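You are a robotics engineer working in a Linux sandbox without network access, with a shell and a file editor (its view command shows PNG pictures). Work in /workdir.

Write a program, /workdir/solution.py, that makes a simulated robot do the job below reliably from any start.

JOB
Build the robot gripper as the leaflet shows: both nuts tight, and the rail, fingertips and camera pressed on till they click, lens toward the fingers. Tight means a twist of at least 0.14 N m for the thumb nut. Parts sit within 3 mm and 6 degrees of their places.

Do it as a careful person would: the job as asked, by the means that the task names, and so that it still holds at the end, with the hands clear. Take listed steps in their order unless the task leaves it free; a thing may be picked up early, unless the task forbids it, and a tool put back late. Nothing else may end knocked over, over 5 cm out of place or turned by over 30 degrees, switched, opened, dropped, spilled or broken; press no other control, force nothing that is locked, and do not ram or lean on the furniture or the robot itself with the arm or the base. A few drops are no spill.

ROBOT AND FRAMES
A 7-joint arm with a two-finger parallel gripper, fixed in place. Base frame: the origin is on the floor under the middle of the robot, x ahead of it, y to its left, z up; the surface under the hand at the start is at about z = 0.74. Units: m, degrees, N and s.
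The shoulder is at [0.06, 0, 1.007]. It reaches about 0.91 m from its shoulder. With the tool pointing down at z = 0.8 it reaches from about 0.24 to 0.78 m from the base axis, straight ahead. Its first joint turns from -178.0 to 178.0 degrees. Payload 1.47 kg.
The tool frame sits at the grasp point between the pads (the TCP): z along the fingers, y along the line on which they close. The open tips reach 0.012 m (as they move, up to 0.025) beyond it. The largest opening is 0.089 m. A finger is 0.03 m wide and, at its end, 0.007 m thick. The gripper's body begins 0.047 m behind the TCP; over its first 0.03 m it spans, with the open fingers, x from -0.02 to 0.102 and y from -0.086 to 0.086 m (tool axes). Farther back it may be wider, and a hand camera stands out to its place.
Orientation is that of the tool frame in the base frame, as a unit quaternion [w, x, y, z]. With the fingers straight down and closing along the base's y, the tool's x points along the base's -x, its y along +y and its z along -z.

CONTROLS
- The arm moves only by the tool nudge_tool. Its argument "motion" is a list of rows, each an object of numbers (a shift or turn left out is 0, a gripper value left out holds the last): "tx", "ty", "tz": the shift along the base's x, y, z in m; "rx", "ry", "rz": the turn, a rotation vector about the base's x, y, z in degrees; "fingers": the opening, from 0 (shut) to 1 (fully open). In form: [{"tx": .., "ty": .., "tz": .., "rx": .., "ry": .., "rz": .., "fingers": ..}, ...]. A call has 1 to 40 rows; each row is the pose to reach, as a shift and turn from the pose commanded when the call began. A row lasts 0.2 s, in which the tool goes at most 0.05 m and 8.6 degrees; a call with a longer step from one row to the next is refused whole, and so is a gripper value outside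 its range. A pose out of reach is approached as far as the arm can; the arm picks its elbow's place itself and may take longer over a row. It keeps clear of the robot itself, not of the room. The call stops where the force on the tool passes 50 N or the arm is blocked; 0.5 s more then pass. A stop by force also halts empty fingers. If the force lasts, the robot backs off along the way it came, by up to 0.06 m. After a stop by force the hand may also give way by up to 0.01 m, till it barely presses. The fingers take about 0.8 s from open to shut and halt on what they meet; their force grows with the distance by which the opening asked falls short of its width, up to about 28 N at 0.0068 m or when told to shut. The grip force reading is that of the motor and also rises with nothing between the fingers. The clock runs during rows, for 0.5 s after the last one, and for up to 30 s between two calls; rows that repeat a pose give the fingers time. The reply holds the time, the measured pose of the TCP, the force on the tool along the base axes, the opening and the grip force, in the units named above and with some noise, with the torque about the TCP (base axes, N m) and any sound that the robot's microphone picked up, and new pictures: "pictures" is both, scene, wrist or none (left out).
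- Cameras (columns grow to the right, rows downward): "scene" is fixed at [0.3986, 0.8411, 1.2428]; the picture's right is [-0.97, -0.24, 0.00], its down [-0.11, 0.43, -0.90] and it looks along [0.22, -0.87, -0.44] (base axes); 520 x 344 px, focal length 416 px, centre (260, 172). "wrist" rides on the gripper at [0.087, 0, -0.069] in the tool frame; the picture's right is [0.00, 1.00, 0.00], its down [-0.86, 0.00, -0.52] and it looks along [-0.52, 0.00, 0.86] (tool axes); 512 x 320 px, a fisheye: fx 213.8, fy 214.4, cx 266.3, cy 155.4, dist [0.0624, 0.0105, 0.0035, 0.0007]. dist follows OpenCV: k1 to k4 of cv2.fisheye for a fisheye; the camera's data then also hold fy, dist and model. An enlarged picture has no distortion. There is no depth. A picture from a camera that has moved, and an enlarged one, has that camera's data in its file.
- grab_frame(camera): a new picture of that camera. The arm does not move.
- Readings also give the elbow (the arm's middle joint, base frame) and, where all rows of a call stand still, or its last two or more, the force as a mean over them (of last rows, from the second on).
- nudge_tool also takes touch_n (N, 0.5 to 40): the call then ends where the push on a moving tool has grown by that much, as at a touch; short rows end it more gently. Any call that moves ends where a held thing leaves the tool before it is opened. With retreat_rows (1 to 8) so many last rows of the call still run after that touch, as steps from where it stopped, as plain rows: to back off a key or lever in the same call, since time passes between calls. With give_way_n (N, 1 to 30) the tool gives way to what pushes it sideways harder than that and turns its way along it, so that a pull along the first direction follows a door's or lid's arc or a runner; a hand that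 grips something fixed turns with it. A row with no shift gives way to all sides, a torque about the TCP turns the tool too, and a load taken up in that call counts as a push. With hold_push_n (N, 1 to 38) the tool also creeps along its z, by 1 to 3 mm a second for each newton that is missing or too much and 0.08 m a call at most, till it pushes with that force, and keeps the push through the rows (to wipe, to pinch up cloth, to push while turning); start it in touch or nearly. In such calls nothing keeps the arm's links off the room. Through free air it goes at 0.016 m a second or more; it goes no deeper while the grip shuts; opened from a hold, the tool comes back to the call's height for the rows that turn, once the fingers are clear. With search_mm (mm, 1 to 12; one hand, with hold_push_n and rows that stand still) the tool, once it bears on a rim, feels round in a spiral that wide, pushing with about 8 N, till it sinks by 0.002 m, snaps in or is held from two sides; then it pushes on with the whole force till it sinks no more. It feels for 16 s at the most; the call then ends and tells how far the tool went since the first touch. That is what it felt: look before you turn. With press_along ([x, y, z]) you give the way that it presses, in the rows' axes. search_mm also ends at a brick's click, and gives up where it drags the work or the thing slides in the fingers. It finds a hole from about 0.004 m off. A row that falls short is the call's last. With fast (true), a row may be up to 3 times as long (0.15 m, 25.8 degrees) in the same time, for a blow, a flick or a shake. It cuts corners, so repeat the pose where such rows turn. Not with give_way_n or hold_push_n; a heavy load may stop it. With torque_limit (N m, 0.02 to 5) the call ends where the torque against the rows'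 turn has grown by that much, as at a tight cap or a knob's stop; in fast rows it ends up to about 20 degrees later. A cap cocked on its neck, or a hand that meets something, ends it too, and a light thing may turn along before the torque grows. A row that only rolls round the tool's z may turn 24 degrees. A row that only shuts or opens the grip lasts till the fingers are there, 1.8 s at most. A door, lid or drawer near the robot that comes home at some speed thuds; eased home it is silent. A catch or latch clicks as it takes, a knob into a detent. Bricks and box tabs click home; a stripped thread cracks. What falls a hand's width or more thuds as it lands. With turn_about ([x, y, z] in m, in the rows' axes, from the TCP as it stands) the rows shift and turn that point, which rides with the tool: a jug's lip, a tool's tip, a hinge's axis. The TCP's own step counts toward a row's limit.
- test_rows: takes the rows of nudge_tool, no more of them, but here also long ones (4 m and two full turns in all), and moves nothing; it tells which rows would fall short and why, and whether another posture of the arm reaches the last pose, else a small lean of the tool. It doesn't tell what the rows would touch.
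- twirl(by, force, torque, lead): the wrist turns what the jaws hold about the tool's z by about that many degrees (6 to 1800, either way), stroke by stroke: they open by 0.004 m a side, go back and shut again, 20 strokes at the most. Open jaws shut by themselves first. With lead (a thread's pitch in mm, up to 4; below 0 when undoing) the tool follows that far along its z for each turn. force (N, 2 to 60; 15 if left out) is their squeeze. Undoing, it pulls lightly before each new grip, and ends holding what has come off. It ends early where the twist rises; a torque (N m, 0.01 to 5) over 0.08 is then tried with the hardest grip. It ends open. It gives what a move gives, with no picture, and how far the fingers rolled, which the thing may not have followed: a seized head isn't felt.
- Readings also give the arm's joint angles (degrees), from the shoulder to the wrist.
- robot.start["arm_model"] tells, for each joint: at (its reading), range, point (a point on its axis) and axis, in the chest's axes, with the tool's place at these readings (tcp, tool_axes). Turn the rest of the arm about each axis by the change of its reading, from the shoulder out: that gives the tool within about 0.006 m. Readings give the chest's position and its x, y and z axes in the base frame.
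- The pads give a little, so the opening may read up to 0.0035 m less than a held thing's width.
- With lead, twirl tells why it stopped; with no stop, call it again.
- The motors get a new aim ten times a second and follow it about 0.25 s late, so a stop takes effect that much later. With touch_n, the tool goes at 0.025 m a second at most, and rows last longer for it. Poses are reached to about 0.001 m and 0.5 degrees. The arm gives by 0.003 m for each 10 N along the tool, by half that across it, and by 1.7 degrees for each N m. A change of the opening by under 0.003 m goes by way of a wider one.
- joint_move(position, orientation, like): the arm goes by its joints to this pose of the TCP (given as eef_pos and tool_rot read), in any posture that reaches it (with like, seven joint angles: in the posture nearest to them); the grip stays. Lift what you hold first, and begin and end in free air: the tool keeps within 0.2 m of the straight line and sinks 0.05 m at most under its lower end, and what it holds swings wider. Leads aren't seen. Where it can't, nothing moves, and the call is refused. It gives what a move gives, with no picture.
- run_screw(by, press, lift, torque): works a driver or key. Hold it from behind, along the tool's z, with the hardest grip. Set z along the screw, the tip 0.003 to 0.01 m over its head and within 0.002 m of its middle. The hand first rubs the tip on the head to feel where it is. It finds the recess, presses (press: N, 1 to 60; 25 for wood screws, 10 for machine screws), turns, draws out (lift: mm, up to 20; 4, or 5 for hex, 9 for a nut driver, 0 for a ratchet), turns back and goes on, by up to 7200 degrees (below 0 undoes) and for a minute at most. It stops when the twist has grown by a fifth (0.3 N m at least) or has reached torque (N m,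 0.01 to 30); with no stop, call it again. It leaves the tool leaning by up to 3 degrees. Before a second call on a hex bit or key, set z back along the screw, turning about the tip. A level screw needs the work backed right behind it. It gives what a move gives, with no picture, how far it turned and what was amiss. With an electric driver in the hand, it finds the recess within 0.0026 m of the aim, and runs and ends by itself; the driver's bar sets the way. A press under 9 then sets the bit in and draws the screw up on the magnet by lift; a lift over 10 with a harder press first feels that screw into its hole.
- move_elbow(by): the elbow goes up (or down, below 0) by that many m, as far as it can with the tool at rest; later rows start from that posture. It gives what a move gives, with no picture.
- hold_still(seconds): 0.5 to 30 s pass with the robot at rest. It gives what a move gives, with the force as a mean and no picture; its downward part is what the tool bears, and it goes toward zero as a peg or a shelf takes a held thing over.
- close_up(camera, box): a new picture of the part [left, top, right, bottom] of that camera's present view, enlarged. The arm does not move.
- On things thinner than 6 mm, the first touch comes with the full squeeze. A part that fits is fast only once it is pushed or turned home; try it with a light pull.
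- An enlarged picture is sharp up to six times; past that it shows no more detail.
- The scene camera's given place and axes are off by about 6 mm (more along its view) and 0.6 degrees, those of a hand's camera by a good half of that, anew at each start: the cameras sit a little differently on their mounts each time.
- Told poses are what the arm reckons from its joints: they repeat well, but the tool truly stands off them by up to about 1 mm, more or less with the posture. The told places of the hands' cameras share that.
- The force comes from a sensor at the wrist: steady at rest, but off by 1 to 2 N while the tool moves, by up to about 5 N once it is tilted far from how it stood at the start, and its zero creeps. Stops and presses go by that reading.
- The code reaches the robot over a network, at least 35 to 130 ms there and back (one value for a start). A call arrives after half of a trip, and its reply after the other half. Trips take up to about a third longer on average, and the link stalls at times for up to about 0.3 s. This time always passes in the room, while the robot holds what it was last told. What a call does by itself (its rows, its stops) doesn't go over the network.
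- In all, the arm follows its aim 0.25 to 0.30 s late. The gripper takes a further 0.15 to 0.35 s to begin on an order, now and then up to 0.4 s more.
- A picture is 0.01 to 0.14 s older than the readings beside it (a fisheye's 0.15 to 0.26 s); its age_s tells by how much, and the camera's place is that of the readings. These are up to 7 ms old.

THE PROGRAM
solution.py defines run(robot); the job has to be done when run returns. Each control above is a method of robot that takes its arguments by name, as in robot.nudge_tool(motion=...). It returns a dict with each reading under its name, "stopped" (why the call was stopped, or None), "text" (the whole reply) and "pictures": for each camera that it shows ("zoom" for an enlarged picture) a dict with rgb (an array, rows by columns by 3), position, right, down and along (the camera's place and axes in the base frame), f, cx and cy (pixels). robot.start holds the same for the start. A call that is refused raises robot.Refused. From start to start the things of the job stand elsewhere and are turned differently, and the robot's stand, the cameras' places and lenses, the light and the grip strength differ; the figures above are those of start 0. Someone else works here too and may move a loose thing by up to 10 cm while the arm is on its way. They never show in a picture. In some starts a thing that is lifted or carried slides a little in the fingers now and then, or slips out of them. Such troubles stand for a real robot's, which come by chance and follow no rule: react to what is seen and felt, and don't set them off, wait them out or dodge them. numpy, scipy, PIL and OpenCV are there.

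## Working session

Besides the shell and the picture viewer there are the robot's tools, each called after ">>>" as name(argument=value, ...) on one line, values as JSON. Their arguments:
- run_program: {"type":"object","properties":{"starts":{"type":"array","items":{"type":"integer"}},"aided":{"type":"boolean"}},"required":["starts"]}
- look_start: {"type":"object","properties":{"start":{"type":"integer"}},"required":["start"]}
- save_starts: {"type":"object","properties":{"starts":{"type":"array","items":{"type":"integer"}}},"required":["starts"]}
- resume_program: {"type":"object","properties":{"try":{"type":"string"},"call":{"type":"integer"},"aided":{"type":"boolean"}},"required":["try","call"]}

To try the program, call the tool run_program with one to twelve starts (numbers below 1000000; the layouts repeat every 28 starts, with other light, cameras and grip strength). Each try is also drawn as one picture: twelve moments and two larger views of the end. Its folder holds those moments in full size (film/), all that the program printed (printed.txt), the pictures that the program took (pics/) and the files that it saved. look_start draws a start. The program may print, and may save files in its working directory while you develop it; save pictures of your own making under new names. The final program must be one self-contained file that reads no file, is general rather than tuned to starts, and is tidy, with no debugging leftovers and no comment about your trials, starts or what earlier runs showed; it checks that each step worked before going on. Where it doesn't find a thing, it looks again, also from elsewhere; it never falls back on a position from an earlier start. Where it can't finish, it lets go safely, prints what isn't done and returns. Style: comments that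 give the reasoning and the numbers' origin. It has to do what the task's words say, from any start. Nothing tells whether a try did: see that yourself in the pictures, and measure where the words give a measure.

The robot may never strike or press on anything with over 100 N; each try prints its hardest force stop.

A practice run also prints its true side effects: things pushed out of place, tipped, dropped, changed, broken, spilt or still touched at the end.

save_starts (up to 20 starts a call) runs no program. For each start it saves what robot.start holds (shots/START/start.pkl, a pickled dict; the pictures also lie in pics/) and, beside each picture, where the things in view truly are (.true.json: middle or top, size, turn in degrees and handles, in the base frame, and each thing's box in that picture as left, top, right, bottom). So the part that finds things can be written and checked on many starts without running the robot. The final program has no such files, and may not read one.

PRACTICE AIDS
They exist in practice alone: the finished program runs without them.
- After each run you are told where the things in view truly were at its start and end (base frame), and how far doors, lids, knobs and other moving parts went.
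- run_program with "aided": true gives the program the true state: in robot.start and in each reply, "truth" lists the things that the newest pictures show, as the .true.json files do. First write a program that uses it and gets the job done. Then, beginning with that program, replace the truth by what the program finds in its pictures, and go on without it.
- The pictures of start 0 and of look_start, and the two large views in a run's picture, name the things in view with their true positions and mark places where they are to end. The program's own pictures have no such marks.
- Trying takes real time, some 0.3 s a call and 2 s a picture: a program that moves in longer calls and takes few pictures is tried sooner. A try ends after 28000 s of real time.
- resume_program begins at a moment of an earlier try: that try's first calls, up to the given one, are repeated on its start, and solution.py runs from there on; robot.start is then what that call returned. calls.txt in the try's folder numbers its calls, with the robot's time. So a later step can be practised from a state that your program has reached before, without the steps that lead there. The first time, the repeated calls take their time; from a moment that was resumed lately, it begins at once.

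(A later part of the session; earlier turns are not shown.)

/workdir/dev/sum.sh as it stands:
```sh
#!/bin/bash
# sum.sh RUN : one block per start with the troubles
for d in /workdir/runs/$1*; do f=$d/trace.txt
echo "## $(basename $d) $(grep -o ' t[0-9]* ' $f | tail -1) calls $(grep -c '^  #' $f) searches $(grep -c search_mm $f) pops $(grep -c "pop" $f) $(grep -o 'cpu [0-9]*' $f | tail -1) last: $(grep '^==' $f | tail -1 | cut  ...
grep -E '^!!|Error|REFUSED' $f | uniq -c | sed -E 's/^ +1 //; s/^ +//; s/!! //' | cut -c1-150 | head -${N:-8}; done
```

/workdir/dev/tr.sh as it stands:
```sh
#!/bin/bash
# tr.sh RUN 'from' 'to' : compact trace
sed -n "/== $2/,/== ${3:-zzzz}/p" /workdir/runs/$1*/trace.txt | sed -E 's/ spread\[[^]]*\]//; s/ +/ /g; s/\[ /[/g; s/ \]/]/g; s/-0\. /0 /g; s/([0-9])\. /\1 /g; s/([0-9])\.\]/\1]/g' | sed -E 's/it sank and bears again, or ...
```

>>> run_program(starts=[0,2,6,8,11,26])

```text
start 0: the program ran to its end; ended at 996 s after 389 calls; force stops 0; side effects: none; picture: runs/016_start0/film.png
truly, at the start (base frame, m): mounting foot middle [0.646, 0.016, 0.755], turned 0.0 degrees; palm housing middle [0.336, 0.1, 0.758], turned 27.0 degrees; servo motor middle [0.467, 0.319, 0.767], turned -43.0 degrees; servo crank middle [0.861, 0.309, 0.75], turned 68.0 degrees; finger slider middle [0.506, -0.119, 0.754], turned -147.0 degrees; drive link middle [0.405, -0.04, 0.744], turned -173.0 degrees; gripper finger middle [0.463, -0.214, 0.75], turned 6.0 degrees; finger slider middle [0.595, -0.236, 0.754], turned -161.0 degrees; drive link middle [0.646, -0.155, 0.744], turned 18.0 degrees; gripper finger middle [0.552, -0.368, 0.75], turned 140.0 degrees; camera post middle [0.733, -0.236, 0.791], turned -95.0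 degrees; thumb nut middle [0.567, -0.083, 0.747], turned -2.0 degrees; thumb nut middle [0.452, 0.045, 0.747], turned -164.0 degrees; slide rail middle [0.665, 0.202, 0.748], turned -51.0 degrees; rubber fingertip middle [0.627, -0.37, 0.756], turned 49.0 degrees; rubber fingertip middle [0.719, -0.384, 0.756], turned -53.0 degrees
truly, at the end (base frame, m): mounting foot middle [0.646, 0.016, 0.755], turned 0.0 degrees; palm housing middle [0.647, 0.032, 0.774], turned 0.0 degrees; servo motor middle [0.647, 0.017, 0.789], turned 0.0 degrees; servo crank middle [0.647, 0.017, 0.813], turned 179.0 degrees; finger slider middle [0.708, 0.016, 0.816], turned 0.0 degrees; drive link middle [0.67, 0.03, 0.816], turned 166.0 degrees; gripper finger middle [0.712, 0.017, 0.854], turned 0.0 degrees; finger slider middle [0.586, 0.017, 0.816], turned -179.0 degrees; drive link middle [0.624, 0.004, 0.816], turned -12.0 degrees; gripper finger middle [0.581, 0.017, 0.854], turned -179.0 degrees; camera post middle [0.733, -0.236, 0.791], turned -95.0 degrees; thumb nut middle [0.584, 0.016, 0.769], turned -17.0 degrees; thumb nut middle [0.708, 0.016, 0.769], turned 173.0 degrees; slide rail middle [0.647, 0.016, 0.8], turned 0.0 degrees; rubber fingertip middle [0.703, 0.016, 0.894], turned 0.0 degrees; rubber fingertip middle [0.579, -0.119, 0.756], turned 0.0 degrees
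At the second fingertip: the work is not where it was.
At the second fingertip: the work is not where it was.
At the second fingertip: the work is not where it was.
At the second fingertip: the work is not where it was.
At the second fingertip: the work is not where it was.
At the second fingertip: the work is not where it was.
At the second fingertip: the work is not where it was.
At the second fingertip: the work is not where it was.
At the second fingertip: the work is not where it was.
At the second fingertip: the work is not where it was.
At the second fingertip: the work is not where it was.
At the second fingertip: the work is not where it was.
At the second fingertip: the work is not where it was.
At the second fingertip: the work is not where it was.
At the second fingertip: the work is not where it was.
At the second fingertip: the work is not where it was.
Not done: second fingertip, post, camera.

start 2: the program ran to its end; ended at 854 s after 282 calls; force stops 0; side effects: none; picture: runs/016_start2/film.png
truly, at the start (base frame, m): mounting foot middle [0.606, 0.104, 0.755], turned -92.0 degrees; palm housing middle [0.551, 0.345, 0.758], turned -86.0 degrees; servo motor middle [0.708, 0.244, 0.767], turned -69.0 degrees; servo crank middle [0.628, 0.454, 0.75], turned 82.0 degrees; finger slider middle [0.58, -0.079, 0.754], turned 102.0 degrees; drive link middle [0.723, 0.175, 0.744], turned 177.0 degrees; gripper finger middle [0.466, 0.143, 0.75], turned 2.0 degrees; finger slider middle [0.635, -0.203, 0.754], turned -93.0 degrees; drive link middle [0.581, -0.254, 0.744], turned 77.0 degrees; gripper finger middle [0.462, -0.125, 0.75], turned -86.0 degrees; camera post middle [0.738, -0.121, 0.791], turned -91.0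 degrees; thumb nut middle [0.491, 0.225, 0.747], turned 154.0 degrees; thumb nut middle [0.65, 0.228, 0.747], turned -169.0 degrees; slide rail middle [0.792, 0.343, 0.748], turned -173.0 degrees; rubber fingertip middle [0.463, -0.185, 0.756], turned 175.0 degrees; rubber fingertip middle [0.735, -0.215, 0.756], turned -23.0 degrees
truly, at the end (base frame, m): mounting foot middle [0.606, 0.104, 0.755], turned -92.0 degrees; palm housing middle [0.621, 0.104, 0.774], turned -92.0 degrees; servo motor middle [0.606, 0.104, 0.789], turned -91.0 degrees; servo crank middle [0.606, 0.104, 0.813], turned 89.0 degrees; finger slider middle [0.606, 0.043, 0.816], turned -91.0 degrees; drive link middle [0.593, 0.127, 0.816], turned -105.0 degrees; gripper finger middle [0.606, 0.04, 0.854], turned -91.0 degrees; finger slider middle [0.607, 0.165, 0.816], turned 89.0 degrees; drive link middle [0.618, 0.081, 0.816], turned -102.0 degrees; gripper finger middle [0.607, 0.168, 0.854], turned 89.0 degrees; camera post middle [0.658, 0.103, 0.809], turned -92.0 degrees; thumb nut middle [0.608, 0.166, 0.769], turned 122.0 degrees; slide rail middle [0.606, 0.104, 0.8], turned -91.0 degrees; rubber fingertip middle [0.606, 0.048, 0.894], turned -93.0 degrees; rubber fingertip middle [0.607, 0.159, 0.894], turned 89.0 degrees; wrist camera middle [0.664, 0.103, 0.859], turned -92.0 degrees
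At the first link: the link left the fingers.
At the camera: the camera left the fingers.
The gripper is built.

start 6: the program ran to its end; ended at 1072 s after 416 calls; force stops 0; side effects: none; picture: runs/016_start6/film.png
truly, at the start (base frame, m): mounting foot middle [0.371, 0.365, 0.755], turned 6.0 degrees; palm housing middle [0.241, 0.52, 0.758], turned -173.0 degrees; servo motor middle [0.276, 0.805, 0.767], turned 30.0 degrees; servo crank middle [0.324, 0.621, 0.75], turned 49.0 degrees; finger slider middle [0.474, 0.588, 0.754], turned 19.0 degrees; drive link middle [0.555, 0.457, 0.744], turned 147.0 degrees; gripper finger middle [0.631, 0.365, 0.75], turned -158.0 degrees; finger slider middle [0.538, 0.223, 0.754], turned 61.0 degrees; drive link middle [0.485, 0.524, 0.744], turned 43.0 degrees; gripper finger middle [0.718, 0.074, 0.75], turned -49.0 degrees; camera post middle [0.744, 0.407, 0.791], turned -49.0 degrees; thumb nut middle [0.298, 0.7, 0.747], turned -6.0 degrees; thumb nut middle [0.55, 0.396, 0.747], turned -22.0 degrees; slide rail middle [0.423, 0.729, 0.748], turned -38.0 degrees; rubber fingertip middle [0.597, 0.304, 0.756], turned -55.0 degrees; rubber fingertip middle [0.5, 0.452, 0.756], turned -23.0 degrees
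truly, at the end (base frame, m): mounting foot middle [0.371, 0.364, 0.755], turned 5.0 degrees; palm housing middle [0.369, 0.38, 0.774], turned 5.0 degrees; servo motor middle [0.37, 0.364, 0.789], turned 5.0 degrees; servo crank middle [0.371, 0.364, 0.813], turned 5.0 degrees; finger slider middle [0.311, 0.36, 0.816], turned -174.0 degrees; drive link middle [0.35, 0.35, 0.816], turned 171.0 degrees; gripper finger middle [0.308, 0.359, 0.854], turned -174.0 degrees; finger slider middle [0.431, 0.369, 0.816], turned 4.0 degrees; drive link middle [0.392, 0.379, 0.816], turned -8.0 degrees; gripper finger middle [0.434, 0.369, 0.854], turned 4.0 degrees; camera post middle [0.744, 0.407, 0.791], turned -49.0 degrees; thumb nut middle [0.309, 0.359, 0.769], turned -45.0 degrees; slide rail middle [0.371, 0.364, 0.8], turned 5.0 degrees; rubber fingertip middle [0.425, 0.369, 0.894], turned 4.0 degrees; rubber fingertip middle [0.316, 0.36, 0.894], turned 5.0 degrees; wrist camera middle [0.704, 0.223, 0.755], turned 21.0 degrees
At the first slider: the slider left the fingers.
At the second finger: the work is not where it was.
At the second finger: the finger left the fingers.
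At the second finger: the work is not where it was.
At the second finger: the work is not where it was.
At the second finger: the finger does not go in.
While setting a part down: the finger met something where it was to be set down.
At the post: the post is not where it was.
At the post: the post is not where it was.
At the post: the post is not where it was.
At the post: the post is not where it was.
At the post: the post is not where it was.
At the post: the post is not where it was.
At the post: the post is not where it was.
At the post: the post is not where it was.
At the post: the post is not where it was.
At the post: the post is not where it was.
At the post: the post is not where it was.
At the post: the post is not where it was.
At the post: the post is not where it was.
At the post: the post is not where it was.
At the post: the post is not where it was.
At the post: the post is not where it was.
Not done: post, camera.

start 8: the program ran to its end; ended at 747 s after 230 calls; force stops 0; side effects: none; picture: runs/016_start8/film.png
truly, at the start (base frame, m): mounting foot middle [0.575, 0.105, 0.755], turned -90.0 degrees; palm housing middle [0.553, 0.403, 0.758], turned 79.0 degrees; servo motor middle [0.518, 0.269, 0.767], turned 5.0 degrees; servo crank middle [0.646, 0.292, 0.75], turned -138.0 degrees; finger slider middle [0.701, -0.306, 0.754], turned -158.0 degrees; drive link middle [0.543, -0.196, 0.744], turned -12.0 degrees; gripper finger middle [0.68, 0.062, 0.75], turned 150.0 degrees; finger slider middle [0.469, -0.163, 0.754], turned 170.0 degrees; drive link middle [0.424, -0.03, 0.744], turned -53.0 degrees; gripper finger middle [0.416, 0.062, 0.75], turned -38.0 degrees; camera post middle [0.732, -0.174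, 0.791], turned -90.0 degrees; thumb nut middle [0.625, -0.038, 0.747], turned 99.0 degrees; thumb nut middle [0.749, 0.048, 0.747], turned -104.0 degrees; slide rail middle [0.749, 0.313, 0.748], turned -87.0 degrees; rubber fingertip middle [0.726, 0.172, 0.756], turned -105.0 degrees; rubber fingertip middle [0.539, -0.028, 0.756], turned 162.0 degrees
truly, at the end (base frame, m): mounting foot middle [0.575, 0.105, 0.755], turned -90.0 degrees; palm housing middle [0.591, 0.105, 0.774], turned -90.0 degrees; servo motor middle [0.575, 0.104, 0.789], turned -90.0 degrees; servo crank middle [0.575, 0.104, 0.813], turned -89.0 degrees; finger slider middle [0.575, 0.165, 0.816], turned 90.0 degrees; drive link middle [0.589, 0.081, 0.816], turned 78.0 degrees; gripper finger middle [0.575, 0.169, 0.854], turned 90.0 degrees; finger slider middle [0.575, 0.043, 0.816], turned -91.0 degrees; drive link middle [0.563, 0.127, 0.816], turned 78.0 degrees; gripper finger middle [0.576, 0.04, 0.854], turned -91.0 degrees; camera post middle [0.628, 0.104, 0.809], turned -90.0 degrees; thumb nut middle [0.575, 0.043, 0.769], turned 89.0 degrees; thumb nut middle [0.575, 0.167, 0.769], turned -162.0 degrees; slide rail middle [0.575, 0.104, 0.8], turned -90.0 degrees; rubber fingertip middle [0.576, 0.049, 0.894], turned -92.0 degrees; rubber fingertip middle [0.575, 0.16, 0.894], turned -91.0 degrees
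The gripper is built.

start 11: the program ran to its end; ended at 1375 s after 564 calls; force stops 0; side effects: none; picture: runs/016_start11/film.png
truly, at the start (base frame, m): mounting foot middle [0.533, 0.001, 0.755], turned -20.0 degrees; palm housing middle [0.489, 0.385, 0.758], turned -35.0 degrees; servo motor middle [0.537, 0.149, 0.767], turned 61.0 degrees; servo crank middle [0.636, 0.433, 0.75], turned 90.0 degrees; finger slider middle [0.695, 0.055, 0.754], turned -117.0 degrees; drive link middle [0.834, -0.316, 0.744], turned 130.0 degrees; gripper finger middle [0.591, -0.142, 0.75], turned -40.0 degrees; finger slider middle [0.645, -0.263, 0.754], turned 167.0 degrees; drive link middle [0.693, -0.061, 0.744], turned 27.0 degrees; gripper finger middle [0.62, -0.384, 0.75], turned 136.0 degrees; camera post middle [0.751, -0.292, 0.791], turned -91.0 degrees; thumb nut middle [0.834, 0.273, 0.747], turned -133.0 degrees; thumb nut middle [0.563, 0.267, 0.747], turned 104.0 degrees; slide rail middle [0.691, 0.198, 0.748], turned -90.0 degrees; rubber fingertip middle [0.448, -0.173, 0.756], turned -85.0 degrees; rubber fingertip middle [0.678, -0.175, 0.756], turned -138.0 degrees
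truly, at the end (base frame, m): mounting foot middle [0.532, 0.001, 0.755], turned -21.0 degrees; palm housing middle [0.538, 0.014, 0.774], turned -21.0 degrees; servo motor middle [0.533, 0.0, 0.789], turned -20.0 degrees; servo crank middle [0.532, 0.0, 0.813], turned 160.0 degrees; finger slider middle [0.589, -0.021, 0.816], turned -20.0 degrees; drive link middle [0.507, -0.004, 0.816], turned 146.0 degrees; gripper finger middle [0.593, -0.023, 0.854], turned -20.0 degrees; finger slider middle [0.476, 0.021, 0.816], turned 159.0 degrees; drive link middle [0.557, 0.004, 0.816], turned -33.0 degrees; gripper finger middle [0.524, 0.156, 0.751], turned 80.0 degrees; camera post middle [0.491, -0.387, 0.747], turned -132.0 degrees; thumb nut middle [0.474, 0.023, 0.769], turned -144.0 degrees; thumb nut middle [0.59, -0.021, 0.769], turned 48.0 degrees; slide rail middle [0.533, 0.0, 0.8], turned 160.0 degrees; rubber fingertip middle [0.562, 0.141, 0.752], turned -100.0 degrees; rubber fingertip middle [0.584, -0.02, 0.894], turned 160.0 degrees
At the second nut: the nut left the fingers.
At the second nut: the nut is not where it was.
At the crank: the crank left the fingers.
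At the first finger: the finger does not go in.
At the first finger: the work is not where it was.
At the first finger: the work is not where it was.
At the first finger: the work is not where it was.
At the first fingertip: the fingertip will not line up with its seat.
At the second fingertip: the work is not where it was.
At the second fingertip: the work is not where it was.
At the second fingertip: the work is not where it was.
At the second fingertip: the work is not where it was.
At the second fingertip: the work is not where it was.
At the second fingertip: the work is not where it was.
At the second fingertip: the work is not where it was.
At the second fingertip: the work is not where it was.
At the second fingertip: the work is not where it was.
At the second fingertip: the work is not where it was.
At the second fingertip: the work is not where it was.
At the second fingertip: the fingertip lies otherwise than it seemed.
At the second fingertip: the fingertip left the fingers.
At the second fingertip: the fingers stopped short of the fingertip.
At the second fingertip: the fingers stopped short of the fingertip.
Not done: second fingertip, post, camera.

start 26: the program ran to its end; ended at 812 s after 275 calls; force stops 0; side effects: none; picture: runs/016_start26/film.png
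truly, at the start (base frame, m): mounting foot middle [0.625, -0.245, 0.755], turned -90.0 degrees; palm housing middle [0.49, -0.16, 0.758], turned 91.0 degrees; servo motor middle [0.691, -0.114, 0.767], turned 62.0 degrees; servo crank middle [0.613, 0.152, 0.75], turned -58.0 degrees; finger slider middle [0.404, -0.507, 0.754], turned -105.0 degrees; drive link middle [0.673, -0.418, 0.744], turned 148.0 degrees; gripper finger middle [0.744, -0.222, 0.75], turned -29.0 degrees; finger slider middle [0.639, -0.49, 0.754], turned -80.0 degrees; drive link middle [0.636, -0.367, 0.744], turned -9.0 degrees; gripper finger middle [0.461, -0.393, 0.75], turned -172.0 degrees; camera post middle [0.757, -0.508, 0.791], turned -95.0 degrees; thumb nut middle [0.593, 0.03, 0.747], turned 103.0 degrees; thumb nut middle [0.708, 0.019, 0.747], turned -94.0 degrees; slide rail middle [0.776, 0.098, 0.748], turned 9.0 degrees; rubber fingertip middle [0.464, -0.639, 0.756], turned -54.0 degrees; rubber fingertip middle [0.581, -0.472, 0.756], turned 137.0 degrees
truly, at the end (base frame, m): mounting foot middle [0.625, -0.245, 0.755], turned -90.0 degrees; palm housing middle [0.641, -0.245, 0.774], turned -90.0 degrees; servo motor middle [0.626, -0.244, 0.789], turned 90.0 degrees; servo crank middle [0.626, -0.245, 0.813], turned -91.0 degrees; finger slider middle [0.625, -0.305, 0.816], turned -90.0 degrees; drive link middle [0.639, -0.267, 0.816], turned -104.0 degrees; gripper finger middle [0.52, -0.06, 0.75], turned 83.0 degrees; finger slider middle [0.626, -0.183, 0.816], turned 89.0 degrees; drive link middle [0.613, -0.222, 0.816], turned -102.0 degrees; gripper finger middle [0.626, -0.31, 0.854], turned -91.0 degrees; thumb nut middle [0.625, -0.183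, 0.769], turned 65.0 degrees; thumb nut middle [0.625, -0.307, 0.769], turned -148.0 degrees; slide rail middle [0.625, -0.245, 0.8], turned -91.0 degrees; rubber fingertip middle [0.464, -0.639, 0.756], turned -54.0 degrees; rubber fingertip middle [0.581, -0.472, 0.756], turned 137.0 degrees; wrist camera middle [0.515, -0.344, 0.755], turned -95.0 degrees
At the servo: the servo is not where it was.
At the rail: the rail is not where it was.
At the crank: the crank left the fingers.
At the second finger: the finger left the fingers.
At the second finger: the arm fell short of its goal.
At the second finger: the arm fell short of its goal.
At the second finger: the arm fell short of its goal.
At the second finger: the arm fell short of its goal.
At the second finger: the arm fell short of its goal.
At the second finger: the arm fell short of its goal.
At the second finger: the arm fell short of its goal.
At the second finger: the arm fell short of its goal.
At the second finger: the arm fell short of its goal.
At the second finger: the arm fell short of its goal.
At the second finger: the arm fell short of its goal.
At the second finger: the arm fell short of its goal.
At the second finger: the arm fell short of its goal.
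At the second finger: the arm fell short of its goal.
Not done: second finger, first fingertip, second fingertip, post, camera.
```

```bash
cd /workdir; N=0 dev/sum.sh 016; grep -h "build: share" runs/016_start0/trace.txt | awk '{printf "%s:%s ", $2,$5}'; echo; grep -h "build: share" runs/016_start8/trace.txt | awk '{printf "%s:%s ", $2,$5}'; echo; W=170 dev/tr.sh 016_start0 'first fingertip try 0' 'second fingertip try 1'
```

```text
## 016_start0  t996  calls 284 searches 5 pops 0 cpu 58 last: second fingertip  try 15 (call 370) c
## 016_start11  t1375  calls 426 searches 11 pops 6 cpu 108 last: second fingertip  try 15 (call 556) c
## 016_start2  t854  calls 202 searches 4 pops 1 cpu 45 last: camera  try 3 (call 265) cpu 45
## 016_start26  t812  calls 202 searches 1 pops 0 cpu 75 last: second finger  try 15 (call 272) cpu 
## 016_start6  t1072  calls 293 searches 11 pops 2 cpu 76 last: post  try 15 (call 411) cpu 76
## 016_start8  t747  calls 163 searches 4 pops 0 cpu 37 last: camera  try 0 (call 215) cpu 37
v15:0.90 v16:0.94 v17:0.97 v18:0.87 v19:0.95 v21:0.90 v22:0.95 v23:0.92 v24:0.94 v25:0.97 v27:0.95 v28:0.90 v30:0.87 v31:0.91 v35:0.89 v36:0.86 v38:0.90 v39:0.89 v41:0.94 v42:0.96 v44:0.87 v45:0.78 v47:0.89 v48:0.66 v50:0.66 v51:0.74 v53:0.69 v54:0.65 v56:0.72 v57:0.63 v59:0.58 v62:0.53 v65:0.53 v68:0.55 v71:0.54 v74:0.51 v77:0.52 v80:0.56 v83:0.54 v86:0.51 v89:0.57 v92:0.55 v95:0.55 v98:0.51 v101:0.51 v104:0.56 
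v15:0.83 v16:0.90 v17:1.00 v18:0.95 v19:0.96 v21:0.88 v22:0.82 v23:1.00 v24:0.94 v25:0.93 v27:0.88 v28:0.87 v30:0.83 v31:0.73 v33:0.93 v34:0.92 v36:0.93 v37:0.85 v39:0.89 v40:0.88 v42:0.83 v43:0.89 v45:0.89 v46:0.92 v48:0.94 v49:0.82 v53:0.78 v54:0.74 v56:0.80 v57:0.83 v59:0.86 v60:0.80 v62:0.88 v63:0.90 v65:0.83 v66:0.84 v67:0.73 
```

```bash
cd /workdir; ls; wc -l src/*.py; cat mk.sh
```

```text
dev
mk.sh
pics
runs
shots
solution.py
src
start0
   202 src/a_geom.py
   138 src/b_parts.py
   165 src/c_view.py
    77 src/d_hand.py
   164 src/e_arm.py
    67 src/f_table.py
   196 src/g_find.py
   121 src/h_room.py
   167 src/i_grasp.py
   216 src/j_scene.py
   155 src/k_plan.py
    48 src/l_steps.py
   120 src/m_work.py
   292 src/n_build.py
  2128 total
#!/bin/bash
# mk.sh [RESUME state path] [UNTIL] [extra dev file]: traced dev build.   ./mk.sh final : the plain program
cd /workdir
if [ "$1" = final ]; then cat src/*.py > solution.py
else (cat src/*.py; echo "RESUME='${1:+/workdir/$1}'; UNTIL=${2:-99}"; [ -n "$3" ] && cat dev/$3; cat dev/trace.py) > solution.py; fi
python -m py_compile solution.py && rm -rf __pycache__
```

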